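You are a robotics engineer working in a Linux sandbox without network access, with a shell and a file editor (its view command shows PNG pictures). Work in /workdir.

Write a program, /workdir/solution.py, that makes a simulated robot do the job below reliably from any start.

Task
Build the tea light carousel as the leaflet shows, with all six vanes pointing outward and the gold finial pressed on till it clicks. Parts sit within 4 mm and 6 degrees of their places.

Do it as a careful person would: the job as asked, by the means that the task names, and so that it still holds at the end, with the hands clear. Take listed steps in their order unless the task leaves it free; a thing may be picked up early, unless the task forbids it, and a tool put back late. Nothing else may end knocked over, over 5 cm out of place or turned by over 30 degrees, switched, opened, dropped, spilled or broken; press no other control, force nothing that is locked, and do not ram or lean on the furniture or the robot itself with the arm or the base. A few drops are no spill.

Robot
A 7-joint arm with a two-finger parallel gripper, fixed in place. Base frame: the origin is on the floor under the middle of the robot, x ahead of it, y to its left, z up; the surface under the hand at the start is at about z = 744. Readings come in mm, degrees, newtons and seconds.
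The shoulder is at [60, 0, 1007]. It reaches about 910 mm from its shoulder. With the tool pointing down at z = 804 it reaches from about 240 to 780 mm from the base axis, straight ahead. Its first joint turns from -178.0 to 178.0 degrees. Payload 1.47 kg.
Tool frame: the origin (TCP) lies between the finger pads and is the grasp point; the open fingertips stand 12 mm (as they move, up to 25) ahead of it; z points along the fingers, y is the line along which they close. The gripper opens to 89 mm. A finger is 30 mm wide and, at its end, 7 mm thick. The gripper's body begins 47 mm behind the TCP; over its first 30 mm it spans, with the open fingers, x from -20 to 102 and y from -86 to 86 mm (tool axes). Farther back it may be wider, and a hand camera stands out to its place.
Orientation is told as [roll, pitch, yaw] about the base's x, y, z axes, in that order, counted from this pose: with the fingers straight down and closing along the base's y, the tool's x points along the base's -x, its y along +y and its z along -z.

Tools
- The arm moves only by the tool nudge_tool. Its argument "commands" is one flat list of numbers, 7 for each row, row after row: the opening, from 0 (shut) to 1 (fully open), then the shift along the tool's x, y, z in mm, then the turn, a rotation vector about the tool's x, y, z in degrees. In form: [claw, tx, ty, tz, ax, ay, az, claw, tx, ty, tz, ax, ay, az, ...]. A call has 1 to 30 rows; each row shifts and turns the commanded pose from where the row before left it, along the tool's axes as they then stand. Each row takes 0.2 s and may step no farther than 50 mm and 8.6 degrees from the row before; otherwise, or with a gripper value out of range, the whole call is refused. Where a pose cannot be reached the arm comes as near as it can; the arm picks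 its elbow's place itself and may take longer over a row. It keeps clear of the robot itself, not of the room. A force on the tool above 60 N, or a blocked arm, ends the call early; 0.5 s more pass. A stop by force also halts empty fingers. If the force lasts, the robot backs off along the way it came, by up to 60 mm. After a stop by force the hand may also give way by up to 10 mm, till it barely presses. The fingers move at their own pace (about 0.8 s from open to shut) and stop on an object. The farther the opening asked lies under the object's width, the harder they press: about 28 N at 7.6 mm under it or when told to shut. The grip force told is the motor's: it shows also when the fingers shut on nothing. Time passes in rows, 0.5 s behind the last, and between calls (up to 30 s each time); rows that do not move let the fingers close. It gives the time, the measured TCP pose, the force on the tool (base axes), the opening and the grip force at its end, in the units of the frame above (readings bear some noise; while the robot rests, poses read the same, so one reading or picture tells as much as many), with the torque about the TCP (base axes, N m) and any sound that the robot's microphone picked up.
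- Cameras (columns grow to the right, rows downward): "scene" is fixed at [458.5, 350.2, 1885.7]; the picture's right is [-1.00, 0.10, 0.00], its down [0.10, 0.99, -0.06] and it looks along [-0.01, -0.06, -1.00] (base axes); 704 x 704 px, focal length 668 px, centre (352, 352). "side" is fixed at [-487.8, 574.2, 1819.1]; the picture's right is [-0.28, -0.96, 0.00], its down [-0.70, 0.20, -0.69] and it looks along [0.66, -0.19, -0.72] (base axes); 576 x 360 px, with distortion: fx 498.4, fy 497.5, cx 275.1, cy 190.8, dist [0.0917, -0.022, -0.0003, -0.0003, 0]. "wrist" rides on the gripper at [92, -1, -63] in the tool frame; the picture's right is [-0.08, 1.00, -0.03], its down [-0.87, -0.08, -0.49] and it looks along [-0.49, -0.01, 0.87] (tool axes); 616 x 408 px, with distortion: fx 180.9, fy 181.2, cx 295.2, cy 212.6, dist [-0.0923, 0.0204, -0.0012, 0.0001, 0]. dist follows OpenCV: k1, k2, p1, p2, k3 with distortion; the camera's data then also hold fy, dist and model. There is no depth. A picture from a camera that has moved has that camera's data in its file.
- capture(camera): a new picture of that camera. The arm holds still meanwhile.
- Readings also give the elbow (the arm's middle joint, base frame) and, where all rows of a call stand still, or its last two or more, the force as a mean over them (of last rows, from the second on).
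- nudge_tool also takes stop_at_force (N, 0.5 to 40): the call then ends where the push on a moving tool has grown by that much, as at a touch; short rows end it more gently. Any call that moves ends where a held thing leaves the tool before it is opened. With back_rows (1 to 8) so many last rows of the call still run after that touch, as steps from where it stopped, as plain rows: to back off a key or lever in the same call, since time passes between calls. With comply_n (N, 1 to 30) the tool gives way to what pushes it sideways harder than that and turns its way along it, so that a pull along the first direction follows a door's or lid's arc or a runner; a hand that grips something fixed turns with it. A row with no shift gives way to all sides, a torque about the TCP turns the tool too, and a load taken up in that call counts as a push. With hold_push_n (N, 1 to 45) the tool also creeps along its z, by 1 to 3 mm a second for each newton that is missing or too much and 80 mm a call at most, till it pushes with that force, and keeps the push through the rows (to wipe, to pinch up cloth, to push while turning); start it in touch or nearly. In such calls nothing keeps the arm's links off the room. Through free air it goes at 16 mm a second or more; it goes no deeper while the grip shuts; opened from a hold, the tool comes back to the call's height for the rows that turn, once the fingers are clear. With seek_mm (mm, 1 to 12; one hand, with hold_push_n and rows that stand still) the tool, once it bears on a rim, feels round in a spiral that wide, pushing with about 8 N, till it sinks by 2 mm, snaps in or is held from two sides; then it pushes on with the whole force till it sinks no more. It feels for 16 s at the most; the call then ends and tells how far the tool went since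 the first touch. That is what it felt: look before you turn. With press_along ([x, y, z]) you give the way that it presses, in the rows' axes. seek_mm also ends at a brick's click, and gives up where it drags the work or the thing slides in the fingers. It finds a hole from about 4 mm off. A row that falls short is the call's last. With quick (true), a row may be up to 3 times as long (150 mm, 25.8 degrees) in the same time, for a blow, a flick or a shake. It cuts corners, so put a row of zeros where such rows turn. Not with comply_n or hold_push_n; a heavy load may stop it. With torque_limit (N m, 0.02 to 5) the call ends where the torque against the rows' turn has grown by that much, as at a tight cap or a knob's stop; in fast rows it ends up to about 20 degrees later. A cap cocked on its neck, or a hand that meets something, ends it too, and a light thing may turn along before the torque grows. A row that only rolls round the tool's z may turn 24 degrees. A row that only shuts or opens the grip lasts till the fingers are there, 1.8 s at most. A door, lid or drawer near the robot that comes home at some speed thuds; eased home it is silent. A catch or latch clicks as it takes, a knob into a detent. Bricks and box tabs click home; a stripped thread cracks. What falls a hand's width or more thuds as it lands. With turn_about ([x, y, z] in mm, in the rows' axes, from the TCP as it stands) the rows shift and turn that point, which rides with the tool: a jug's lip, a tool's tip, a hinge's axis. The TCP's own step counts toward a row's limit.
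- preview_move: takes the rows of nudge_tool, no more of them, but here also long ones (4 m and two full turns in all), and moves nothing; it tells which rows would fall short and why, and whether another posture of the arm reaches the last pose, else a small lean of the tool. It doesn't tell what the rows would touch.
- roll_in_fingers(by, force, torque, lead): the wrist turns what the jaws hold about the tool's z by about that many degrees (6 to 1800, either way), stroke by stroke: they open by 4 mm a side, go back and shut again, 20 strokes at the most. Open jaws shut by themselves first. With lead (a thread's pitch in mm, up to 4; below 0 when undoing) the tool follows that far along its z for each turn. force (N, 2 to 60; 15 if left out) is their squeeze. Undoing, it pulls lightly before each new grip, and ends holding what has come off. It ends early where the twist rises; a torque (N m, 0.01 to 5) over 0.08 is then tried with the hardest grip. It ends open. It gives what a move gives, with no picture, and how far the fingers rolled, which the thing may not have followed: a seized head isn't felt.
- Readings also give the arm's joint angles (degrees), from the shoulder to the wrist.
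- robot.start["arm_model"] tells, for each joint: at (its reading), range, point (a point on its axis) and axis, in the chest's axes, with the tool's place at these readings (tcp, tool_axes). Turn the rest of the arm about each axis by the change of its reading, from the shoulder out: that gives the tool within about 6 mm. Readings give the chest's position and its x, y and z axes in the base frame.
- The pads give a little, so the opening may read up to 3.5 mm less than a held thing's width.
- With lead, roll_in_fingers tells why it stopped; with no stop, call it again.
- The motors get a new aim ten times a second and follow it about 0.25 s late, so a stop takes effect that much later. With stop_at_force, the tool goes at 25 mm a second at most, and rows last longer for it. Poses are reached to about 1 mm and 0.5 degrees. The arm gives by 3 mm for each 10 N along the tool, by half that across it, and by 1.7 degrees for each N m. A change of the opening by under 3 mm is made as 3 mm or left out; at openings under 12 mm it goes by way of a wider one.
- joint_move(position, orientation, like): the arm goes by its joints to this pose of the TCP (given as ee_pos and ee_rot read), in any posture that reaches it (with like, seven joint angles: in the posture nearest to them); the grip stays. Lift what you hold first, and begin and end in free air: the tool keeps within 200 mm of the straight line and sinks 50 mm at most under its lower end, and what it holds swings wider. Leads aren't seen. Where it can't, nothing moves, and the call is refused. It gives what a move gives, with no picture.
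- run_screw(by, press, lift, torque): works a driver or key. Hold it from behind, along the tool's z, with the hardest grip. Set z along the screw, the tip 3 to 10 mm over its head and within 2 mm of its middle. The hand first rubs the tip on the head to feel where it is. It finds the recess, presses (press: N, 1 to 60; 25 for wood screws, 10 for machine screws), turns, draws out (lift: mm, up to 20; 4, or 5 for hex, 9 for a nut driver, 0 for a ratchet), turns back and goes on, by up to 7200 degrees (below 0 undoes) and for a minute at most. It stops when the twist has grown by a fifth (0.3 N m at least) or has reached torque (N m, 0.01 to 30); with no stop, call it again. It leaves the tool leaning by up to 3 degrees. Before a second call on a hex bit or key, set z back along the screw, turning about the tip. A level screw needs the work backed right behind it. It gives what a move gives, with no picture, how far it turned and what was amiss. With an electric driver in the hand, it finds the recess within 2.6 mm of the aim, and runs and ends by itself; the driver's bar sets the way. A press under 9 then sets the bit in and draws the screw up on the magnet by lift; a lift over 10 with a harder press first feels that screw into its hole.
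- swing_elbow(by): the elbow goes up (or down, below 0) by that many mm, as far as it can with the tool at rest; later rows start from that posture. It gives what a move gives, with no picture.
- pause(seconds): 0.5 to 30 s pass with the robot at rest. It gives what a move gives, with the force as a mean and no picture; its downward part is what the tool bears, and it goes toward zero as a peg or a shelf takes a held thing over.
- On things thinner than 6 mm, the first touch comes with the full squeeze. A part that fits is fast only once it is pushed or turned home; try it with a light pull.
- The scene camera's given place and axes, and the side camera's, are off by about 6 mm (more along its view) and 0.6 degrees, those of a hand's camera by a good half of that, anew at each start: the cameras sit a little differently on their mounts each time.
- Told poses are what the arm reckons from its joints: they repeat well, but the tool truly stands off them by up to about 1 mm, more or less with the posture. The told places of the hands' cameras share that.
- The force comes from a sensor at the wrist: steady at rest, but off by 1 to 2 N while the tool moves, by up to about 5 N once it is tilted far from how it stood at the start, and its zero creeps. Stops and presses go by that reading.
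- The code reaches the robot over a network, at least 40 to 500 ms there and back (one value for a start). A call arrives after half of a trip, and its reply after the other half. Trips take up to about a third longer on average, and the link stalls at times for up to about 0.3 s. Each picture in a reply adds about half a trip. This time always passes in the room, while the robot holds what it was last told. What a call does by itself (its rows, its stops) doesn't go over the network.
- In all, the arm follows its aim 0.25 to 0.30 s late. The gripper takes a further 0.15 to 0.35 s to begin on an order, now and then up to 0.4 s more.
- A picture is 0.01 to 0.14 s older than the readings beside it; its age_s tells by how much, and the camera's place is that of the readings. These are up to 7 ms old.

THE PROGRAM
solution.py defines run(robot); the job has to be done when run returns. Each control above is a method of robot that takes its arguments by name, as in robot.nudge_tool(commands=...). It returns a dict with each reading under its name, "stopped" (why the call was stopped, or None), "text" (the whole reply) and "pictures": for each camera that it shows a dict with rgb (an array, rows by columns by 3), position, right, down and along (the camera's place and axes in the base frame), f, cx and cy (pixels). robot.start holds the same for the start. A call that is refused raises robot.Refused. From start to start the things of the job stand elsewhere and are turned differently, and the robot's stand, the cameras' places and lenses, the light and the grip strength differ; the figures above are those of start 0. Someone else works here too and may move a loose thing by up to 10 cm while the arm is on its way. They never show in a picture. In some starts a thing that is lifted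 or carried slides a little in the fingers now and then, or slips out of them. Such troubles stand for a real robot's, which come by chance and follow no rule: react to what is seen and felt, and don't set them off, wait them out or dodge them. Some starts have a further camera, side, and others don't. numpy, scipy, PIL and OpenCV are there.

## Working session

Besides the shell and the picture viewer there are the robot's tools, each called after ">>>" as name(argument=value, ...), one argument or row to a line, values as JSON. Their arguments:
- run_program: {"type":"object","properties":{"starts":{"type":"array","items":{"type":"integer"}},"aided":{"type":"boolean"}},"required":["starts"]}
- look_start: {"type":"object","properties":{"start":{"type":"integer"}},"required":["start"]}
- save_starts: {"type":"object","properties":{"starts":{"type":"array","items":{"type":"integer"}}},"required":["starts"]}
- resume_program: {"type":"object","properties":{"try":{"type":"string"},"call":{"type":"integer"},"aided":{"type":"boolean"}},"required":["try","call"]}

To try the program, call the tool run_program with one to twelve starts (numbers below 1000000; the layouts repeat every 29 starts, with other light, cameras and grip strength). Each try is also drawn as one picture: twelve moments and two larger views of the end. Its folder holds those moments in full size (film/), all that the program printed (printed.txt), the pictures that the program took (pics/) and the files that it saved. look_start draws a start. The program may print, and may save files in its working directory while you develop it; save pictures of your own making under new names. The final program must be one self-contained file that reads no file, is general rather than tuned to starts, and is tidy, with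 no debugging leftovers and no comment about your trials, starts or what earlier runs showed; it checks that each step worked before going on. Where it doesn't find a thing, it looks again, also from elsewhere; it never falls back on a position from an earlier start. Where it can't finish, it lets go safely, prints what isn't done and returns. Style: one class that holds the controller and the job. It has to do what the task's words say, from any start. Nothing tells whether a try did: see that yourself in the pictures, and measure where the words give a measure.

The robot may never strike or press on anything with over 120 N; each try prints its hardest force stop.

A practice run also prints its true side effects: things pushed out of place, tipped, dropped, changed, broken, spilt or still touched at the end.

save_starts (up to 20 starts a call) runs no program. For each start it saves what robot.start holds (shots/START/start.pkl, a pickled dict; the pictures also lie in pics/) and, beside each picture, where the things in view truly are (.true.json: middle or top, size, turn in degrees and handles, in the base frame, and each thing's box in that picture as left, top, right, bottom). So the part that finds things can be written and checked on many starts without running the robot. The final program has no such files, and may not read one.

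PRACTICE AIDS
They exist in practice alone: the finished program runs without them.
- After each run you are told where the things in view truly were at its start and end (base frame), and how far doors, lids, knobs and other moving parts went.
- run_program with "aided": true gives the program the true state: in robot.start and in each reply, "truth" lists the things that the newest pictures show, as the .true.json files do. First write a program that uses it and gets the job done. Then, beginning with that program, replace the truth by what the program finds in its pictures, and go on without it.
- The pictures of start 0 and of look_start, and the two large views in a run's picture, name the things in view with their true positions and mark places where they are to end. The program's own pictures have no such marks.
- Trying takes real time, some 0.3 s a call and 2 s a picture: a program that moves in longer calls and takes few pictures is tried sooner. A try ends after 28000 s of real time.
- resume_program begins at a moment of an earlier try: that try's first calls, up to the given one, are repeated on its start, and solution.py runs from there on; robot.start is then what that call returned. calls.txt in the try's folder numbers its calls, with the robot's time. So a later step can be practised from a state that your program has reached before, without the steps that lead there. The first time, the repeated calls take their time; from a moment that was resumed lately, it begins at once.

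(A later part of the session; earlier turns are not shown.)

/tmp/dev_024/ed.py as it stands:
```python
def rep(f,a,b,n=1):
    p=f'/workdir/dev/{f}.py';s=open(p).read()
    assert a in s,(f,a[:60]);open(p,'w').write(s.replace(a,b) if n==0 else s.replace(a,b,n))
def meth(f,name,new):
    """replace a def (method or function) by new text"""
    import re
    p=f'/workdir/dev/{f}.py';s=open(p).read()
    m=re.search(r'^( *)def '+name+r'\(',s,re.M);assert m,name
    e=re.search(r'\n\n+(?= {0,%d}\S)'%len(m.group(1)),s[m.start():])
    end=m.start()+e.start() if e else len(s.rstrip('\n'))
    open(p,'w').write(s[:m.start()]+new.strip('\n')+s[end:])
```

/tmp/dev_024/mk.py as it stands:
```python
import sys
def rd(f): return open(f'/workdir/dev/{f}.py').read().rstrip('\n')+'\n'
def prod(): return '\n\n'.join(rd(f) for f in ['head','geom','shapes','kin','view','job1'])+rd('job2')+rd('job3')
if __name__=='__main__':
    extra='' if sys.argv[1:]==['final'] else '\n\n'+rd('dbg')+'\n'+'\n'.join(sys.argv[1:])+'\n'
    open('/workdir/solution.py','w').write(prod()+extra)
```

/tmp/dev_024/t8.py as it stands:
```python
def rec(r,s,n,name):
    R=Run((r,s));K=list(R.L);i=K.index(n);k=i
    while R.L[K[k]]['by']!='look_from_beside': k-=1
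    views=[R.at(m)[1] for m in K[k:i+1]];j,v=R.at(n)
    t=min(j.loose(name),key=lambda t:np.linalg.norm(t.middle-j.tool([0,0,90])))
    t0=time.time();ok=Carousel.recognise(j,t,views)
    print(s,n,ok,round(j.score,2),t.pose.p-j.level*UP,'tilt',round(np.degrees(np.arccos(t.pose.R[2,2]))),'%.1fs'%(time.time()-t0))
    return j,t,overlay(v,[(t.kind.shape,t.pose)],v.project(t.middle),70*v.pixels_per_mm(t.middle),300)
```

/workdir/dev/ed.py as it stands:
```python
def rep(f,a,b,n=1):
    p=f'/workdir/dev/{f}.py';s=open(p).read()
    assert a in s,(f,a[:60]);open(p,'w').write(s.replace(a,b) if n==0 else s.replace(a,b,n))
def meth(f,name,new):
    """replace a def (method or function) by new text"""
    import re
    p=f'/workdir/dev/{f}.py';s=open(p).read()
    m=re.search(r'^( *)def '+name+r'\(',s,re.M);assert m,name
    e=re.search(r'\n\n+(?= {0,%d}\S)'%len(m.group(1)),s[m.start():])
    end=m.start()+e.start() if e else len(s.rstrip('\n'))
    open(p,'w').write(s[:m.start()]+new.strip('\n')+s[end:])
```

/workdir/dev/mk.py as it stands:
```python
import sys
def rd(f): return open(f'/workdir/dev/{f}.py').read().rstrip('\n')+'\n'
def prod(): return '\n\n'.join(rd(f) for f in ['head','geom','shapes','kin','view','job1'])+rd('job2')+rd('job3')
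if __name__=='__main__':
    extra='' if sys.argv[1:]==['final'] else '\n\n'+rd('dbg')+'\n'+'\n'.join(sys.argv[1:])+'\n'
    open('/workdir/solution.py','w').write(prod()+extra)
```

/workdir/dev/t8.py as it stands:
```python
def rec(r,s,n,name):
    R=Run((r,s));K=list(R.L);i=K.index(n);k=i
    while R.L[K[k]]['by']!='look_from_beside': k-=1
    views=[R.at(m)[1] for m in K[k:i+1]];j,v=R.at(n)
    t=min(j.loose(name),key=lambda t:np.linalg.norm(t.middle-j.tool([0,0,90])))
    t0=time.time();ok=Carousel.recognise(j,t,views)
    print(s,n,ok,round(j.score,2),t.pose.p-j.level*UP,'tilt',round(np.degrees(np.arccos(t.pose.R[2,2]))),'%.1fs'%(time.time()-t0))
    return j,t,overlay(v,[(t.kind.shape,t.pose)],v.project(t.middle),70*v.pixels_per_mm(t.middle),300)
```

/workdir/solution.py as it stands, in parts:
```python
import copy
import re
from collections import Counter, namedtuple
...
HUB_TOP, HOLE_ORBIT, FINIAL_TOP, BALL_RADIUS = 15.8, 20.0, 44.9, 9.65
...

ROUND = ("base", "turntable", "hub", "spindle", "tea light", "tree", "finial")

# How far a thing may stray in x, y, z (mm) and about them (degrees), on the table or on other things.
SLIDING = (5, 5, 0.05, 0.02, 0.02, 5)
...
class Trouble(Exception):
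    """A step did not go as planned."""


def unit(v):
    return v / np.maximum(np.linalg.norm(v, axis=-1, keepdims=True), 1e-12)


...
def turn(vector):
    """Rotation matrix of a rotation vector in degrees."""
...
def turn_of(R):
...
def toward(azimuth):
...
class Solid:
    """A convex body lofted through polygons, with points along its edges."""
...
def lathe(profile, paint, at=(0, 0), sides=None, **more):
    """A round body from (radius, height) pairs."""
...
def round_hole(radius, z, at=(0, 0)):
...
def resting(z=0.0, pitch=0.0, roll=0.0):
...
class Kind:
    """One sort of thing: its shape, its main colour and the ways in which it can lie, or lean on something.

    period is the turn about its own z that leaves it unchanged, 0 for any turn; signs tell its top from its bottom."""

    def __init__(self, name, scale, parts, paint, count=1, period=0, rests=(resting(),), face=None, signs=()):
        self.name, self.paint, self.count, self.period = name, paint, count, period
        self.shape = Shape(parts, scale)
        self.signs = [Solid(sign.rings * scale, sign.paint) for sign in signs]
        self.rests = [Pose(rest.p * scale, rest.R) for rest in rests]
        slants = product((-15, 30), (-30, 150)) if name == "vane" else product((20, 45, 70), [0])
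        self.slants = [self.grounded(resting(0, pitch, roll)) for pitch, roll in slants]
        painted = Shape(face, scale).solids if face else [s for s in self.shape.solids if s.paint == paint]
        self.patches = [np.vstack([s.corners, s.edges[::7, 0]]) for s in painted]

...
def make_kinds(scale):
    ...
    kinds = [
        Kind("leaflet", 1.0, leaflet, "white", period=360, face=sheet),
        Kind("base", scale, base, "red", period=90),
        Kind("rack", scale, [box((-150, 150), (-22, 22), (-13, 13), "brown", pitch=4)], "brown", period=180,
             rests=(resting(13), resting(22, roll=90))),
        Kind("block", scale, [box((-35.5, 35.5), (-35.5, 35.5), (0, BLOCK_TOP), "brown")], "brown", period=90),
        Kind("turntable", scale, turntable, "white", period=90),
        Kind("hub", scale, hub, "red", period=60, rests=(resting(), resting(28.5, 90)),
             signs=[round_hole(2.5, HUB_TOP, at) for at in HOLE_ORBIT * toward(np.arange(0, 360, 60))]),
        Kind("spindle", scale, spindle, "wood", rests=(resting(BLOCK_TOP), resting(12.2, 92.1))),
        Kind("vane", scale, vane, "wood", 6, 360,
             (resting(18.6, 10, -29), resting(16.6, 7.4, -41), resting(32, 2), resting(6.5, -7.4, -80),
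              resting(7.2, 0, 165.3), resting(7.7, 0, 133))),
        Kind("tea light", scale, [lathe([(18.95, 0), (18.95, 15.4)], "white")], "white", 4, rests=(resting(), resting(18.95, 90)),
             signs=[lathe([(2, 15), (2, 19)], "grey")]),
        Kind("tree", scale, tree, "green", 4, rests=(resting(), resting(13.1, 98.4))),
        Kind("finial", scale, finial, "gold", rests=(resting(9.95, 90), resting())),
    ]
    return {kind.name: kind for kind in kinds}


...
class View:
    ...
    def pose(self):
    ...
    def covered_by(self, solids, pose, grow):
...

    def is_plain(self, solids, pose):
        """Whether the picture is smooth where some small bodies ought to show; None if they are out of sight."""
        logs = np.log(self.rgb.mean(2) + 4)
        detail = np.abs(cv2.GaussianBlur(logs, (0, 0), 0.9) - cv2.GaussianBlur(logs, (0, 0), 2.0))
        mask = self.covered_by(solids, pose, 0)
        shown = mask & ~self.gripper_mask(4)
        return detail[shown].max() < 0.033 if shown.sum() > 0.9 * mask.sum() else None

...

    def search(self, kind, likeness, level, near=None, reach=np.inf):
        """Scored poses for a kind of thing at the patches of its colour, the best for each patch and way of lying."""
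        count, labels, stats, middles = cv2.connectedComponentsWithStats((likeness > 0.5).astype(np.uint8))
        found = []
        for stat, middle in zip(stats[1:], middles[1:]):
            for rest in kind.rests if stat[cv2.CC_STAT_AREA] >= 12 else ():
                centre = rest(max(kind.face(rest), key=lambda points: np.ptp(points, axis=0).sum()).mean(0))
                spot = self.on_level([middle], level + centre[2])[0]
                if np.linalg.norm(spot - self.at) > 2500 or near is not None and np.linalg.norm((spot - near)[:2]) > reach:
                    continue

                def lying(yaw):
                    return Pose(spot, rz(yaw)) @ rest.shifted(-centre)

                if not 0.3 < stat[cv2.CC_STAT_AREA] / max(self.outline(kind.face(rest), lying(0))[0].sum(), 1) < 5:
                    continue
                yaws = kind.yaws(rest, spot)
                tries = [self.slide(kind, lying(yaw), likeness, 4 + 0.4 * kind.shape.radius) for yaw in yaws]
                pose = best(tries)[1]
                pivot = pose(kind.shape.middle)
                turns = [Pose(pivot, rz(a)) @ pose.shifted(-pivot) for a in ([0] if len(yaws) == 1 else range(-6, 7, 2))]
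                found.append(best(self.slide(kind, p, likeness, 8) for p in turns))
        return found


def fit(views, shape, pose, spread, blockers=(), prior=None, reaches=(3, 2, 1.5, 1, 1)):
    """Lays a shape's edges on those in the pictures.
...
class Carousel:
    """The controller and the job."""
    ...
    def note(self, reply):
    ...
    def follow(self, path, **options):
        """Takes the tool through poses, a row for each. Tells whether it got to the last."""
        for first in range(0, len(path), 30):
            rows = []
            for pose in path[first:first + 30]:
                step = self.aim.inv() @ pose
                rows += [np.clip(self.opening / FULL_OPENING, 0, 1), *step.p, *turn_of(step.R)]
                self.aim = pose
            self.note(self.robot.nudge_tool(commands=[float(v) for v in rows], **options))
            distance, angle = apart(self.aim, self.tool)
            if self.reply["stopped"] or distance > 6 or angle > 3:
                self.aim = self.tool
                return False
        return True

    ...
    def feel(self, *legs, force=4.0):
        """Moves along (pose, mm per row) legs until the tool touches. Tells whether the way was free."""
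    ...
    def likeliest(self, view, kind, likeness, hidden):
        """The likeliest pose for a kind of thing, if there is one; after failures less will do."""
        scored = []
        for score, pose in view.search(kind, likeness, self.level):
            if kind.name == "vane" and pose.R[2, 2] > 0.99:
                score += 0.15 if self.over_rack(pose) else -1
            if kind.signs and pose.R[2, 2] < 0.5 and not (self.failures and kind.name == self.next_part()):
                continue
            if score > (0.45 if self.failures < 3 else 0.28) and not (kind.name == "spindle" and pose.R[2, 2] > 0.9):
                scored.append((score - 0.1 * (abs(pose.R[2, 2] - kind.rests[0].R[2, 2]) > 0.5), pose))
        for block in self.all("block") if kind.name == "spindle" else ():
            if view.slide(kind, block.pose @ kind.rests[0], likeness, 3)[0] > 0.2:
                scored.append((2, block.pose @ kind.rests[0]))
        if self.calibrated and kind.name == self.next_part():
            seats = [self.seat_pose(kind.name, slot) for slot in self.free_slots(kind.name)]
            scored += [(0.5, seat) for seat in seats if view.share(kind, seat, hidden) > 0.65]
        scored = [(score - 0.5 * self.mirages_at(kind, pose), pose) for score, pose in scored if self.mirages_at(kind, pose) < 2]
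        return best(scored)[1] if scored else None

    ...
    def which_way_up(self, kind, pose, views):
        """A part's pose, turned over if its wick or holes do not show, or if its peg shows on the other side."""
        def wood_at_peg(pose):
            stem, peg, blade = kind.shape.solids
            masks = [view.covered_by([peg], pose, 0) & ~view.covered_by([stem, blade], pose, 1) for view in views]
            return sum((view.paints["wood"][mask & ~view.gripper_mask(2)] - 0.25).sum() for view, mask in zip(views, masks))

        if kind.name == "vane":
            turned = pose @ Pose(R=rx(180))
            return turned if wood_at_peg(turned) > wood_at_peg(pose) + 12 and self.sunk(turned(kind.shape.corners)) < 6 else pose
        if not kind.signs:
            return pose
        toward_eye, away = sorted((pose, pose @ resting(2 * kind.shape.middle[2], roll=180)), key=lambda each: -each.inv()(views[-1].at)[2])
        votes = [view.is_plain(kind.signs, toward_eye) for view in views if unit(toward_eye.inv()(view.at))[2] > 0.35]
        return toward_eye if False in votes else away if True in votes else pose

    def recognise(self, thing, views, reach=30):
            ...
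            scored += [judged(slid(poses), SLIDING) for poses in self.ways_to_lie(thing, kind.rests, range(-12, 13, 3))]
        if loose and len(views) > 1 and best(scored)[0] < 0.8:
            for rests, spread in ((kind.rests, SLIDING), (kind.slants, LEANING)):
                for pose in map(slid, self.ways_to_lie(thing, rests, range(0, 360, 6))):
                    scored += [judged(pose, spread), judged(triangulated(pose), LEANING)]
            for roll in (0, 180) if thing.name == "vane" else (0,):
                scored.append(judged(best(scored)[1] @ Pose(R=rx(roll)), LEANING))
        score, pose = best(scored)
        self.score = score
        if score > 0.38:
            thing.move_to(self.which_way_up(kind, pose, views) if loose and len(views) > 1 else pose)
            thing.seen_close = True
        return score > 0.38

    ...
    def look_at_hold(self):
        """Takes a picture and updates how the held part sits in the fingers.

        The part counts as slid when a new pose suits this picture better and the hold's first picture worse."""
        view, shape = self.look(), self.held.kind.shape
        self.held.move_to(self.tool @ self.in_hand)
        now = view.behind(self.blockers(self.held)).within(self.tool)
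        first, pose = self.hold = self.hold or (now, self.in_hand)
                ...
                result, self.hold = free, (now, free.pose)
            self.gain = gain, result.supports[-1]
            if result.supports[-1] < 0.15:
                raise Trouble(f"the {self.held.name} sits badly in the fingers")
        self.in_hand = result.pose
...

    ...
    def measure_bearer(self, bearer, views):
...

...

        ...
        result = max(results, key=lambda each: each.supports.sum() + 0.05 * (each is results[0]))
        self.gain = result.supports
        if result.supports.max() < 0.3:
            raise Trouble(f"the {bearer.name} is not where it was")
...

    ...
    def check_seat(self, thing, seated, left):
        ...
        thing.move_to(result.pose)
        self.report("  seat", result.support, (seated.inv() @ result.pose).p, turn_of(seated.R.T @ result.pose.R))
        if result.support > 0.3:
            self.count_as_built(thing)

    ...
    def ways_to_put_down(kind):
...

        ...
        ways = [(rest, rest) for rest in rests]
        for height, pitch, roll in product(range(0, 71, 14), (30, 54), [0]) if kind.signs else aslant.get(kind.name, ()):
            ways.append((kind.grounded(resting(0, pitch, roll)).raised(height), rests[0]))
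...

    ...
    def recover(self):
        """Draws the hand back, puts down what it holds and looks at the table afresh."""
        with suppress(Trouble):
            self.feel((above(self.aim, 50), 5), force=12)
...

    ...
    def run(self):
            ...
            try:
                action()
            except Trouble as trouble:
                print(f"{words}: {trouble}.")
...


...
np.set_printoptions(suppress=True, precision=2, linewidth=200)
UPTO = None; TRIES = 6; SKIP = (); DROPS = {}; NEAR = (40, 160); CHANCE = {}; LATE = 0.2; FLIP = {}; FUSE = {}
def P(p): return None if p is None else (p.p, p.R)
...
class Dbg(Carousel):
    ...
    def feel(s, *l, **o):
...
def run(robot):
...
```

View /workdir/v/a.png

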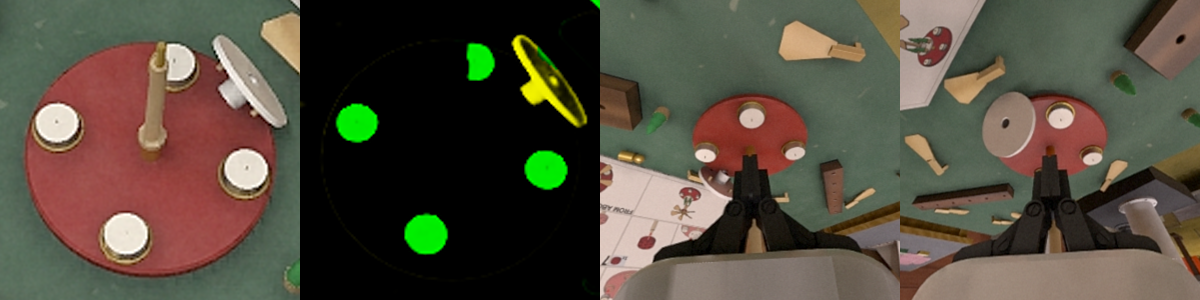

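```bash
cd /workdir; rm -rf /tmp/dev_026; cp -r dev /tmp/dev_026; python3 - <<'E'
exec(open('/workdir/dev/ed.py').read())
rep('head','import copy\n','''"""Builds the tea light carousel: tea lights, spindle, turntable, trees, hub, finial and vanes.

The scene camera finds the things by their colours. The wrist camera then lays a model's edges on each part
before it is picked, while it is held and after it is let go. Parts are lowered into their seats by feel.
"""
import copy
''')
rep('head','''"tree", "finial")
''','''"tree", "finial")
DISCS = ("hub", "tea light")
''')
rep('head','''    """A step did not go as planned."""
''','''    """A step did not go as planned."""


# A picture that shows nothing of use can also end in an empty mask or a singular fit.
TROUBLES = (Trouble, ValueError, cv2.error)
''')
rep('shapes',''', 0 for any turn; signs tell its top from its bottom."""''',''', 0 for any turn."""''')
rep('shapes',', face=None, signs=()):',', face=None):')
rep('shapes','''        self.signs = [Solid(sign.rings * scale, sign.paint) for sign in signs]
''','')
rep('shapes',''',
             signs=[round_hole(2.5, HUB_TOP, at) for at in HOLE_ORBIT * toward(np.arange(0, 360, 60))]),''','),')
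rep('shapes',''', 4, rests=(resting(), resting(18.95, 90)),
             signs=[lathe([(2, 15), (2, 19)], "grey")]),''',''', 4,
             rests=(resting(), resting(18.95, 90))),''')
rep('job2','if kind.signs and pose','if kind.name in DISCS and pose')
rep('job2','if its wick or holes do not show, or if its peg shows on the other side.','if a tea light\'s wick does not show, or if a vane\'s peg shows on the other side.')
rep('job2','''        if not kind.signs:
            return pose
''','''        if kind.name != "tea light":
            return pose
        wick = lathe([(2, 15 * self.scale), (2, 19 * self.scale)], "grey")
''')
rep('job2','view.is_plain(kind.signs, toward_eye)','view.is_plain(wick, toward_eye)')
rep('view','def is_plain(self, solids, pose):','def is_plain(self, solid, pose):')
rep('view','where some small bodies ought to show; None if they are out of sight.','where a small body ought to show; None if that is out of sight.')
rep('view','mask = self.covered_by(solids, pose, 0)','mask = self.covered_by([solid], pose, 0)')
rep('job3','if kind.signs else aslant','if kind.name in DISCS else aslant')
rep('view','level, near=None, reach=np.inf):','level):')
rep('view',' > 2500 or near is not None and np.linalg.norm((spot - near)[:2]) > reach:',' > 2500:')
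rep('job2','self.score = score\n','self.score = score  #D\n')
rep('job2','self.gain = gain, result.supports[-1]\n','self.gain = gain, result.supports[-1]  #D\n')
rep('job2','self.gain = result.supports\n','self.gain = result.supports  #D\n')
rep('job3','turn_of(seated.R.T @ result.pose.R))\n','turn_of(seated.R.T @ result.pose.R))  #D\n')
rep('job1','''            self.note(self.robot.nudge_tool(commands=[float(v) for v in rows], **options))
''','''            try:
                self.note(self.robot.nudge_tool(commands=[float(v) for v in rows], **options))
            except self.robot.Refused as refusal:
                self.aim = self.tool
                raise Trouble(f"a move was refused ({refusal})") from refusal
''')
rep('job3','suppress(Trouble)','suppress(*TROUBLES)',0)
rep('job3','except Trouble as trouble','except TROUBLES as trouble')
rep('dbg','UPTO = None;','TROUBLES = (Trouble,); UPTO = None;')
rep('dbg','TRIES = 6;','TRIES = 8;')
open('/workdir/dev/mk.py','w').write('''import sys
def rd(f): return open(f'/workdir/dev/{f}.py').read().rstrip('\\n')+'\\n'
def prod(): return '\\n\\n'.join(rd(f) for f in ['head','geom','shapes','kin','view','job1'])+rd('job2')+rd('job3')
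if __name__=='__main__':
    if sys.argv[1:]==['final']: text=''.join(l for l in prod().splitlines(True) if not l.endswith('#D\\n'))+'\\n\\ndef run(robot):\\n    Carousel(robot).run()\\n'
    else: text=prod()+'\\n\\n'+rd('dbg')+'\\n'+'\\n'.join(sys.argv[1:])+'\\n'
    open('/workdir/solution.py','w').write(text)
''')
E
python3 dev/mk.py final; python3 -m pyflakes solution.py 2>&1 | head; grep -n signs solution.py; python3 dev/mk.py; dev/x "
exec(open('/workdir/dev/t8.py').read())
rec(26,33,80,'tea light');rec(26,33,53,'tea light');rec(26,35,290,'hub')"
```

```text
python3.13: No module named pyflakes
80 0s OTHERWAY tea light 0.0
33 80 True 0.58 [504.8   86.02  18.83] tilt 90 0.6s
33 53 True 0.8 [370.73 222.67   0.01] tilt 0 0.6s
35 290 True 0.89 [ 431.78 -336.05   -0.12] tilt 0 0.5s
```

>>> run_program(
  starts=[43,44,45,46,47,48,58,59,60,61,62,63],
)

```text
start 43: the program ran to its end; ended at 1198 s after 601 calls; force stops 0; side effects: none; picture: runs/027_start43/film.png
truly, at the start (base frame, mm): carousel base middle [557.0, 183.0, 768.0], turned -54.0 degrees; tea light middle [251.0, 200.0, 751.0], turned 91.0 degrees; tea light middle [541.0, -197.0, 751.0], turned 144.0 degrees; tea light middle [702.0, -10.0, 751.0], turned 43.0 degrees; tea light middle [731.0, -59.0, 751.0], turned 0.0 degrees; carousel spindle middle [612.0, -48.0, 847.0], turned -31.0 degrees; turntable middle [348.0, 172.0, 757.0], turned -134.0 degrees; fir tree middle [609.0, -237.0, 771.0], turned -131.0 degrees; fir tree middle [669.0, -127.0, 771.0], turned 58.0 degrees; fir tree middle [653.0, 62.0, 771.0], turned 104.0 degrees; fir tree middle [819.0, -191.0, 771.0], turned 77.0 degrees; vane hub middle [513.0, -104.0, 751.0], turned 64.0 degrees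; wooden vane middle [492.0, 461.0, 751.0], turned -51.0 degrees; wooden vane middle [418.0, 624.0, 751.0], turned -179.0 degrees; wooden vane middle [224.0, 338.0, 751.0], turned 125.0 degrees; wooden vane middle [417.0, 386.0, 769.0], turned 31.0 degrees
truly, at the end (base frame, mm): carousel base middle [557.0, 184.0, 768.0], turned -54.0 degrees; tea light middle [637.0, 171.0, 771.0], turned 171.0 degrees; tea light middle [570.0, 264.0, 771.0], turned 150.0 degrees; tea light middle [545.0, 103.0, 771.0], turned -56.0 degrees; tea light middle [478.0, 196.0, 771.0], turned 157.0 degrees; carousel spindle middle [558.0, 184.0, 861.0], turned -113.0 degrees; turntable middle [558.0, 184.0, 814.0], turned -115.0 degrees; fir tree middle [572.0, 214.0, 834.0], turned -94.0 degrees; fir tree middle [544.0, 154.0, 835.0], turned -116.0 degrees; fir tree middle [588.0, 170.0, 834.0], turned 140.0 degrees; fir tree middle [528.0, 198.0, 835.0], turned 35.0 degrees; vane hub middle [559.0, 185.0, 938.0], turned -38.0 degrees; wooden vane middle [610.0, 145.0, 945.0], turned -38.0 degrees; wooden vane middle [499.0, 162.0, 946.0], turned -158.0 degrees; wooden vane middle [550.0, 122.0, 946.0], turned -98.0 degrees; wooden vane middle [569.0, 249.0, 945.0], turned 82.0 degrees

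start 44: the program ran to its end; ended at 1077 s after 624 calls; force stops 0; side effects: none; picture: runs/027_start44/film.png
truly, at the start (base frame, mm): carousel base middle [458.0, -161.0, 768.0], turned -96.0 degrees; tea light middle [517.0, -405.0, 752.0], turned 47.0 degrees; tea light middle [363.0, -484.0, 752.0], turned -179.0 degrees; tea light middle [264.0, -476.0, 752.0], turned -151.0 degrees; tea light middle [288.0, -598.0, 752.0], turned -44.0 degrees; carousel spindle middle [439.0, -361.0, 847.0], turned -127.0 degrees; turntable middle [395.0, 82.0, 757.0], turned -85.0 degrees; fir tree middle [617.0, -240.0, 771.0], turned 105.0 degrees; fir tree middle [368.0, -551.0, 771.0], turned -172.0 degrees; fir tree middle [272.0, -531.0, 771.0], turned 98.0 degrees; fir tree middle [413.0, -416.0, 771.0], turned -30.0 degrees; vane hub middle [269.0, -378.0, 752.0], turned 160.0 degrees; wooden vane middle [641.0, 188.0, 770.0], turned -22.0 degrees; wooden vane middle [643.0, 287.0, 751.0], turned 150.0 degrees; wooden vane middle [603.0, 94.0, 770.0], turned -22.0 degrees; wooden vane middle [648.0, -40.0, 751.0], turned 94.0 degrees
truly, at the end (base frame, mm): carousel base middle [458.0, -161.0, 768.0], turned -96.0 degrees; tea light middle [395.0, -212.0, 771.0], turned 11.0 degrees; tea light middle [521.0, -111.0, 771.0], turned -154.0 degrees; tea light middle [508.0, -224.0, 771.0], turned -70.0 degrees; tea light middle [407.0, -98.0, 771.0], turned -64.0 degrees; carousel spindle middle [459.0, -162.0, 860.0], turned -88.0 degrees; turntable middle [459.0, -161.0, 814.0], turned -157.0 degrees; fir tree middle [490.0, -148.0, 834.0], turned -142.0 degrees; fir tree middle [429.0, -174.0, 835.0], turned 1.0 degrees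; fir tree middle [446.0, -131.0, 835.0], turned -45.0 degrees; fir tree middle [472.0, -192.0, 834.0], turned -98.0 degrees; vane hub middle [460.0, -162.0, 937.0], turned -68.0 degrees; wooden vane middle [500.0, -112.0, 945.0], turned 52.0 degrees; wooden vane middle [397.0, -153.0, 946.0], turned 172.0 degrees; wooden vane middle [436.0, -103.0, 946.0], turned 112.0 degrees; wooden vane middle [484.0, -222.0, 944.0], turned -68.0 degrees

start 45: the program ran to its end; ended at 895 s after 423 calls; force stops 0; side effects: none; picture: runs/027_start45/film.png
truly, at the start (base frame, mm): carousel base middle [419.0, 192.0, 768.0], turned -96.0 degrees; tea light middle [549.0, -286.0, 752.0], turned -97.0 degrees; tea light middle [538.0, -92.0, 752.0], turned 157.0 degrees; tea light middle [235.0, 260.0, 752.0], turned -47.0 degrees; tea light middle [603.0, 145.0, 752.0], turned 152.0 degrees; carousel spindle middle [499.0, 47.0, 848.0], turned 163.0 degrees; turntable middle [245.0, 377.0, 758.0], turned 176.0 degrees; fir tree middle [339.0, -73.0, 772.0], turned 169.0 degrees; fir tree middle [760.0, -137.0, 772.0], turned -174.0 degrees; fir tree middle [276.0, -2.0, 772.0], turned -50.0 degrees; fir tree middle [458.0, -224.0, 772.0], turned -46.0 degrees; vane hub middle [471.0, -104.0, 752.0], turned -51.0 degrees; wooden vane middle [675.0, 477.0, 751.0], turned -24.0 degrees; wooden vane middle [521.0, 581.0, 751.0], turned 71.0 degrees; wooden vane middle [328.0, 715.0, 751.0], turned 112.0 degrees; wooden vane middle [446.0, 439.0, 770.0], turned 7.0 degrees
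truly, at the end (base frame, mm): carousel base middle [419.0, 192.0, 768.0], turned -96.0 degrees; tea light middle [367.0, 255.0, 771.0], turned -154.0 degrees; tea light middle [355.0, 141.0, 771.0], turned -50.0 degrees; tea light middle [481.0, 244.0, 771.0], turned 5.0 degrees; tea light middle [470.0, 129.0, 771.0], turned 120.0 degrees; carousel spindle middle [484.0, 37.0, 852.0], turned 179.0 degrees; turntable middle [245.0, 377.0, 758.0], turned 176.0 degrees; fir tree middle [339.0, -73.0, 772.0], turned 169.0 degrees; fir tree middle [760.0, -137.0, 772.0], turned -174.0 degrees; fir tree middle [276.0, -2.0, 772.0], turned -50.0 degrees; fir tree middle [458.0, -224.0, 772.0], turned -46.0 degrees; vane hub middle [469.0, -104.0, 752.0], turned -52.0 degrees; wooden vane middle [675.0, 477.0, 751.0], turned -24.0 degrees; wooden vane middle [521.0, 581.0, 751.0], turned 71.0 degrees; wooden vane middle [328.0, 715.0, 751.0], turned 112.0 degrees; wooden vane middle [446.0, 439.0, 770.0], turned 7.0 degrees

start 46: the program ran to its end; ended at 1034 s after 593 calls; force stops 0; side effects: none; picture: runs/027_start46/film.png
truly, at the start (base frame, mm): carousel base middle [439.0, -73.0, 762.0], turned -97.0 degrees; tea light middle [240.0, -82.0, 745.0], turned 89.0 degrees; tea light middle [226.0, -180.0, 745.0], turned 36.0 degrees; tea light middle [277.0, -3.0, 745.0], turned -98.0 degrees; tea light middle [576.0, -396.0, 745.0], turned -5.0 degrees; carousel spindle middle [358.0, -231.0, 846.0], turned -70.0 degrees; turntable middle [379.0, 138.0, 751.0], turned -115.0 degrees; fir tree middle [234.0, -407.0, 767.0], turned -148.0 degrees; fir tree middle [590.0, -304.0, 767.0], turned -147.0 degrees; fir tree middle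 [428.0, -484.0, 767.0], turned -66.0 degrees; fir tree middle [460.0, -349.0, 767.0], turned 20.0 degrees; vane hub middle [281.0, 272.0, 745.0], turned 160.0 degrees; wooden vane middle [664.0, 309.0, 744.0], turned 116.0 degrees; wooden vane middle [627.0, 104.0, 744.0], turned 79.0 degrees; wooden vane middle [501.0, 421.0, 744.0], turned -43.0 degrees; wooden vane middle [360.0, 298.0, 744.0], turned 95.0 degrees
truly, at the end (base frame, mm): carousel base middle [439.0, -73.0, 762.0], turned -97.0 degrees; tea light middle [507.0, -21.0, 765.0], turned 111.0 degrees; tea light middle [372.0, -125.0, 765.0], turned 107.0 degrees; tea light middle [491.0, -140.0, 765.0], turned -122.0 degrees; tea light middle [388.0, -5.0, 765.0], turned -55.0 degrees; carousel spindle middle [441.0, -72.0, 860.0], turned -42.0 degrees; turntable middle [440.0, -73.0, 812.0], turned -140.0 degrees; fir tree middle [463.0, -100.0, 832.0], turned 164.0 degrees; fir tree middle [418.0, -46.0, 833.0], turned 72.0 degrees; fir tree middle [414.0, -95.0, 833.0], turned 122.0 degrees; fir tree middle [467.0, -50.0, 832.0], turned 105.0 degrees; vane hub middle [442.0, -72.0, 941.0], turned 55.0 degrees; wooden vane middle [374.0, -66.0, 950.0], turned 175.0 degrees; wooden vane middle [413.0, -11.0, 950.0], turned 115.0 degrees; wooden vane middle [403.0, -128.0, 950.0], turned -125.0 degrees; wooden vane middle [509.0, -78.0, 948.0], turned -5.0 degrees

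start 47: the program ran to its end; ended at 1102 s after 609 calls; force stops 0; side effects: none; picture: runs/027_start47/film.png
truly, at the start (base frame, mm): carousel base middle [489.0, 231.0, 766.0], turned -33.0 degrees; tea light middle [726.0, 209.0, 750.0], turned 1.0 degrees; tea light middle [512.0, -21.0, 750.0], turned 60.0 degrees; tea light middle [607.0, 116.0, 750.0], turned 153.0 degrees; tea light middle [359.0, 137.0, 750.0], turned -78.0 degrees; carousel spindle middle [669.0, 19.0, 844.0], turned -156.0 degrees; turntable middle [298.0, 270.0, 756.0], turned 144.0 degrees; fir tree middle [599.0, -23.0, 770.0], turned -57.0 degrees; fir tree middle [707.0, -99.0, 770.0], turned 45.0 degrees; fir tree middle [711.0, -50.0, 770.0], turned 19.0 degrees; fir tree middle [811.0, 1.0, 770.0], turned 138.0 degrees; vane hub middle [667.0, -229.0, 750.0], turned 52.0 degrees; wooden vane middle [262.0, 611.0, 750.0], turned 59.0 degrees; wooden vane middle [432.0, 657.0, 750.0], turned 139.0 degrees; wooden vane middle [655.0, 333.0, 750.0], turned -74.0 degrees; wooden vane middle [424.0, 481.0, 768.0], turned 47.0 degrees
truly, at the end (base frame, mm): carousel base middle [489.0, 231.0, 766.0], turned -33.0 degrees; tea light middle [411.0, 216.0, 769.0], turned -75.0 degrees; tea light middle [505.0, 153.0, 769.0], turned 42.0 degrees; tea light middle [473.0, 309.0, 769.0], turned -136.0 degrees; tea light middle [566.0, 247.0, 769.0], turned -54.0 degrees; carousel spindle middle [490.0, 232.0, 857.0], turned -76.0 degrees; turntable middle [490.0, 232.0, 812.0], turned 163.0 degrees; fir tree middle [499.0, 263.0, 831.0], turned 96.0 degrees; fir tree middle [481.0, 201.0, 832.0], turned 30.0 degrees; fir tree middle [522.0, 222.0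, 831.0], turned 87.0 degrees; fir tree middle [459.0, 241.0, 832.0], turned 74.0 degrees; vane hub middle [491.0, 233.0, 932.0], turned -151.0 degrees; wooden vane middle [437.0, 266.0, 940.0], turned 149.0 degrees; wooden vane middle [436.0, 203.0, 941.0], turned -151.0 degrees; wooden vane middle [493.0, 296.0, 939.0], turned 89.0 degrees; wooden vane middle [490.0, 170.0, 941.0], turned -91.0 degrees

start 48: the program ran to its end; ended at 1386 s after 633 calls; force stops 0; side effects: none; picture: runs/027_start48/film.png
truly, at the start (base frame, mm): carousel base middle [393.0, 145.0, 772.0], turned 48.0 degrees; tea light middle [357.0, -167.0, 756.0], turned -28.0 degrees; tea light middle [506.0, -188.0, 756.0], turned 107.0 degrees; tea light middle [678.0, -107.0, 756.0], turned -96.0 degrees; tea light middle [358.0, 657.0, 756.0], turned 77.0 degrees; carousel spindle middle [586.0, -41.0, 852.0], turned 111.0 degrees; turntable middle [329.0, 337.0, 762.0], turned -52.0 degrees; fir tree middle [485.0, -123.0, 776.0], turned 3.0 degrees; fir tree middle [741.0, -110.0, 776.0], turned -153.0 degrees; fir tree middle [516.0, -9.0, 776.0], turned -22.0 degrees; fir tree middle [664.0, 119.0, 776.0], turned 146.0 degrees; vane hub middle [340.0, -65.0, 756.0], turned -90.0 degrees; wooden vane middle [259.0, 536.0, 755.0], turned 62.0 degrees; wooden vane middle [543.0, 651.0, 755.0], turned 83.0 degrees; wooden vane middle [281.0, 426.0, 755.0], turned 180.0 degrees; wooden vane middle [661.0, 489.0, 756.0], turned -50.0 degrees
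truly, at the end (base frame, mm): carousel base middle [393.0, 145.0, 772.0], turned 48.0 degrees; tea light middle [474.0, 149.0, 775.0], turned 51.0 degrees; tea light middle [388.0, 226.0, 775.0], turned 134.0 degrees; tea light middle [397.0, 63.0, 775.0], turned -102.0 degrees; tea light middle [312.0, 140.0, 775.0], turned -28.0 degrees; carousel spindle middle [393.0, 145.0, 866.0], turned 117.0 degrees; turntable middle [393.0, 145.0, 819.0], turned -109.0 degrees; fir tree middle [425.0, 134.0, 839.0], turned -2.0 degrees; fir tree middle [383.0, 114.0, 840.0], turned -142.0 degrees; fir tree middle [362.0, 156.0, 839.0], turned 76.0 degrees; fir tree middle [404.0, 177.0, 839.0], turned -100.0 degrees; vane hub middle [394.0, 146.0, 943.0], turned 4.0 degrees; wooden vane middle [259.0, 536.0, 755.0], turned 62.0 degrees; wooden vane middle [543.0, 651.0, 755.0], turned 83.0 degrees; wooden vane middle [422.0, 205.0, 948.0], turned 64.0 degrees; wooden vane middle [661.0, 489.0, 756.0], turned -50.0 degrees

start 58: the program ran to its end; ended at 1059 s after 542 calls; force stops 0; side effects: none; picture: runs/027_start58/film.png
truly, at the start (base frame, mm): carousel base middle [442.0, 252.0, 768.0], turned -61.0 degrees; tea light middle [382.0, 38.0, 752.0], turned -78.0 degrees; tea light middle [493.0, 11.0, 752.0], turned -113.0 degrees; tea light middle [734.0, -77.0, 752.0], turned -41.0 degrees; tea light middle [640.0, 216.0, 752.0], turned -46.0 degrees; carousel spindle middle [532.0, 98.0, 849.0], turned -13.0 degrees; turntable middle [290.0, 362.0, 758.0], turned -31.0 degrees; fir tree middle [746.0, 195.0, 772.0], turned -70.0 degrees; fir tree middle [799.0, 241.0, 772.0], turned 22.0 degrees; fir tree middle [677.0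, 71.0, 772.0], turned -96.0 degrees; fir tree middle [592.0, -26.0, 772.0], turned -133.0 degrees; vane hub middle [148.0, 638.0, 752.0], turned 43.0 degrees; wooden vane middle [241.0, 437.0, 751.0], turned -143.0 degrees; wooden vane middle [137.0, 470.0, 751.0], turned -120.0 degrees; wooden vane middle [581.0, 313.0, 751.0], turned -66.0 degrees; wooden vane middle [371.0, 523.0, 770.0], turned 52.0 degrees
truly, at the end (base frame, mm): carousel base middle [442.0, 252.0, 768.0], turned -61.0 degrees; tea light middle [465.0, 331.0, 771.0], turned -6.0 degrees; tea light middle [521.0, 229.0, 771.0], turned -103.0 degrees; tea light middle [420.0, 173.0, 771.0], turned 21.0 degrees; tea light middle [363.0, 275.0, 771.0], turned -92.0 degrees; carousel spindle middle [444.0, 253.0, 862.0], turned -22.0 degrees; turntable middle [443.0, 253.0, 816.0], turned 162.0 degrees; fir tree middle [412.0, 264.0, 836.0], turned -159.0 degrees; fir tree middle [433.0, 221.0, 836.0], turned 55.0 degrees; fir tree middle [476.0, 242.0, 835.0], turned 156.0 degrees; fir tree middle [454.0, 285.0, 835.0], turned -16.0 degrees; vane hub middle [445.0, 254.0, 940.0], turned -120.0 degrees; wooden vane middle [478.0, 198.0, 947.0], turned -60.0 degrees; wooden vane middle [305.0, 452.0, 765.0], turned 10.0 degrees; wooden vane middle [546.0, -48.0, 751.0], turned -63.0 degrees; wooden vane middle [371.0, 523.0, 769.0], turned 52.0 degrees

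start 59: the simulator could not run this start; take another

start 60: the program ran to its end; ended at 1116 s after 605 calls; force stops 0; side effects: none; picture: runs/027_start60/film.png
truly, at the start (base frame, mm): carousel base middle [518.0, -104.0, 768.0], turned 119.0 degrees; tea light middle [581.0, -396.0, 752.0], turned -168.0 degrees; tea light middle [327.0, -212.0, 752.0], turned -51.0 degrees; tea light middle [575.0, -538.0, 752.0], turned 161.0 degrees; tea light middle [318.0, -388.0, 752.0], turned -121.0 degrees; carousel spindle middle [538.0, -311.0, 847.0], turned 167.0 degrees; turntable middle [286.0, -23.0, 758.0], turned 46.0 degrees; fir tree middle [362.0, -348.0, 772.0], turned 120.0 degrees; fir tree middle [312.0, -142.0, 772.0], turned 123.0 degrees; fir tree middle [431.0, -349.0, 772.0], turned -55.0 degrees; fir tree middle [375.0, -573.0, 772.0], turned 130.0 degrees; vane hub middle [328.0, 189.0, 752.0], turned 131.0 degrees; wooden vane middle [365.0, 98.0, 751.0], turned 160.0 degrees; wooden vane middle [315.0, 316.0, 751.0], turned 125.0 degrees; wooden vane middle [439.0, 433.0, 751.0], turned 86.0 degrees; wooden vane middle [601.0, 229.0, 751.0], turned -82.0 degrees
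truly, at the end (base frame, mm): carousel base middle [518.0, -104.0, 768.0], turned 119.0 degrees; tea light middle [497.0, -182.0, 771.0], turned -63.0 degrees; tea light middle [595.0, -126.0, 771.0], turned 49.0 degrees; tea light middle [441.0, -82.0, 771.0], turned -99.0 degrees; tea light middle [540.0, -27.0, 771.0], turned -109.0 degrees; carousel spindle middle [519.0, -105.0, 860.0], turned 142.0 degrees; turntable middle [518.0, -104.0, 814.0], turned -60.0 degrees; fir tree middle [535.0, -133.0, 834.0], turned 163.0 degrees; fir tree middle [547.0, -88.0, 834.0], turned -130.0 degrees; fir tree middle [502.0, -76.0, 835.0], turned 127.0 degrees; fir tree middle [490.0, -121.0, 834.0], turned 148.0 degrees; vane hub middle [520.0, -106.0, 936.0], turned -51.0 degrees; wooden vane middle [560.0, -155.0, 943.0], turned -51.0 degrees; wooden vane middle [542.0, -46.0, 945.0], turned 69.0 degrees; wooden vane middle [497.0, -166.0, 944.0], turned -111.0 degrees; wooden vane middle [479.0, -57.0, 945.0], turned 129.0 degrees

start 61: the program ran to its end; ended at 1056 s after 617 calls; force stops 0; side effects: none; picture: runs/027_start61/film.png
truly, at the start (base frame, mm): carousel base middle [273.0, 329.0, 755.0], turned -142.0 degrees; tea light middle [452.0, 183.0, 739.0], turned -180.0 degrees; tea light middle [517.0, 405.0, 739.0], turned -65.0 degrees; tea light middle [627.0, 448.0, 739.0], turned -89.0 degrees; tea light middle [759.0, 125.0, 739.0], turned 117.0 degrees; carousel spindle middle [494.0, 267.0, 837.0], turned 114.0 degrees; turntable middle [101.0, 470.0, 745.0], turned 169.0 degrees; fir tree middle [478.0, 496.0, 759.0], turned 76.0 degrees; fir tree middle [384.0, 161.0, 759.0], turned 8.0 degrees; fir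 tree middle [621.0, 246.0, 759.0], turned -80.0 degrees; fir tree middle [588.0, 324.0, 759.0], turned 24.0 degrees; vane hub middle [1.0, 499.0, 739.0], turned 59.0 degrees; wooden vane middle [124.0, 792.0, 738.0], turned 69.0 degrees; wooden vane middle [-83.0, 736.0, 738.0], turned 79.0 degrees; wooden vane middle [178.0, 673.0, 738.0], turned -108.0 degrees; wooden vane middle [-103.0, 590.0, 738.0], turned -112.0 degrees
truly, at the end (base frame, mm): carousel base middle [273.0, 329.0, 755.0], turned -142.0 degrees; tea light middle [284.0, 410.0, 758.0], turned -112.0 degrees; tea light middle [355.0, 319.0, 758.0], turned -87.0 degrees; tea light middle [263.0, 247.0, 758.0], turned -138.0 degrees; tea light middle [192.0, 339.0, 758.0], turned 51.0 degrees; carousel spindle middle [275.0, 329.0, 850.0], turned -164.0 degrees; turntable middle [274.0, 329.0, 803.0], turned -171.0 degrees; fir tree middle [280.0, 296.0, 824.0], turned -171.0 degrees; fir tree middle [269.0, 362.0, 823.0], turned 108.0 degrees; fir tree middle [308.0, 334.0, 823.0], turned -162.0 degrees; fir tree middle [241.0, 324.0, 824.0], turned -102.0 degrees; vane hub middle [277.0, 330.0, 929.0], turned 126.0 degrees; wooden vane middle [250.0, 270.0, 937.0], turned -114.0 degrees; wooden vane middle [342.0, 336.0, 935.0], turned 6.0 degrees; wooden vane middle [211.0, 324.0, 938.0], turned -174.0 degrees; wooden vane middle [304.0, 390.0, 936.0], turned 66.0 degrees

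start 62: the program ran to its end; ended at 1059 s after 606 calls; force stops 0; side effects: none; picture: runs/027_start62/film.png
truly, at the start (base frame, mm): carousel base middle [595.0, 297.0, 755.0], turned -50.0 degrees; tea light middle [708.0, 19.0, 738.0], turned 155.0 degrees; tea light middle [301.0, 267.0, 738.0], turned 11.0 degrees; tea light middle [781.0, -103.0, 738.0], turned 23.0 degrees; tea light middle [371.0, 223.0, 738.0], turned 124.0 degrees; carousel spindle middle [642.0, 141.0, 837.0], turned -31.0 degrees; turntable middle [270.0, 366.0, 744.0], turned -26.0 degrees; fir tree middle [778.0, 188.0, 759.0], turned 85.0 degrees; fir tree middle [494.0, -21.0, 759.0], turned -60.0 degrees; fir tree middle [584.0, -18.0, 759.0], turned -98.0 degrees; fir tree middle [416.0, 75.0, 759.0], turned -173.0 degrees; vane hub middle [434.0, 263.0, 738.0], turned 150.0 degrees; wooden vane middle [408.0, 635.0, 737.0], turned 75.0 degrees; wooden vane middle [115.0, 578.0, 737.0], turned -69.0 degrees; wooden vane middle [273.0, 750.0, 737.0], turned 69.0 degrees; wooden vane middle [239.0, 502.0, 737.0], turned 31.0 degrees
truly, at the end (base frame, mm): carousel base middle [595.0, 297.0, 755.0], turned -50.0 degrees; tea light middle [588.0, 213.0, 758.0], turned -150.0 degrees; tea light middle [679.0, 291.0, 758.0], turned 62.0 degrees; tea light middle [511.0, 304.0, 758.0], turned -102.0 degrees; tea light middle [601.0, 381.0, 758.0], turned 116.0 degrees; carousel spindle middle [594.0, 298.0, 851.0], turned 33.0 degrees; turntable middle [595.0, 298.0, 803.0], turned -146.0 degrees; fir tree middle [614.0, 270.0, 824.0], turned 147.0 degrees; fir tree middle [566.0, 279.0, 824.0], turned 60.0 degrees; fir tree middle [576.0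, 327.0, 824.0], turned 115.0 degrees; fir tree middle [623.0, 318.0, 824.0], turned -110.0 degrees; vane hub middle [595.0, 298.0, 931.0], turned 160.0 degrees; wooden vane middle [646.0, 340.0, 939.0], turned 40.0 degrees; wooden vane middle [583.0, 364.0, 939.0], turned 100.0 degrees; wooden vane middle [543.0, 255.0, 939.0], turned -140.0 degrees; wooden vane middle [657.0, 274.0, 939.0], turned -20.0 degrees

start 63: the program ran to its end; ended at 1251 s after 589 calls; force stops 0; side effects: carousel light2 broken; picture: runs/027_start63/film.png
truly, at the start (base frame, mm): carousel base middle [479.0, 1.0, 762.0], turned -70.0 degrees; tea light middle [541.0, -387.0, 745.0], turned 139.0 degrees; tea light middle [395.0, -184.0, 745.0], turned -102.0 degrees; tea light middle [409.0, -313.0, 745.0], turned -158.0 degrees; tea light middle [311.0, 407.0, 745.0], turned -44.0 degrees; carousel spindle middle [611.0, -230.0, 844.0], turned 111.0 degrees; turntable middle [353.0, 203.0, 751.0], turned -81.0 degrees; fir tree middle [439.0, -194.0, 766.0], turned -98.0 degrees; fir tree middle [300.0, -166.0, 766.0], turned -160.0 degrees; fir tree middle [349.0, -375.0, 766.0], turned 113.0 degrees; fir tree middle [636.0, -46.0, 766.0], turned 126.0 degrees; vane hub middle [631.0, -452.0, 745.0], turned 167.0 degrees; wooden vane middle [477.0, 534.0, 744.0], turned 146.0 degrees; wooden vane middle [500.0, 373.0, 764.0], turned 8.0 degrees; wooden vane middle [508.0, 321.0, 764.0], turned 8.0 degrees; wooden vane middle [261.0, 268.0, 744.0], turned -94.0 degrees
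truly, at the end (base frame, mm): carousel base middle [479.0, 1.0, 762.0], turned -70.0 degrees; tea light middle [403.0, 35.0, 765.0], turned -96.0 degrees; tea light middle [555.0, -34.0, 765.0], turned -127.0 degrees; tea light middle [514.0, 77.0, 765.0], turned -52.0 degrees; tea light middle [444.0, -76.0, 765.0], turned 5.0 degrees; carousel spindle middle [480.0, 0.0, 858.0], turned 79.0 degrees; turntable middle [480.0, 0.0, 810.0], turned -131.0 degrees; fir tree middle [458.0, -25.0, 831.0], turned 102.0 degrees; fir tree middle [503.0, 26.0, 830.0], turned -66.0 degrees; fir tree middle [455.0, 22.0, 831.0], turned 13.0 degrees; fir tree middle [506.0, -22.0, 830.0], turned 10.0 degrees; vane hub middle [482.0, 0.0, 937.0], turned 79.0 degrees; wooden vane middle [477.0, 534.0, 744.0], turned 146.0 degrees; wooden vane middle [500.0, 373.0, 763.0], turned 8.0 degrees; wooden vane middle [494.0, 65.0, 945.0], turned 80.0 degrees; wooden vane middle [532.0, -44.0, 942.0], turned -41.0 degrees
```

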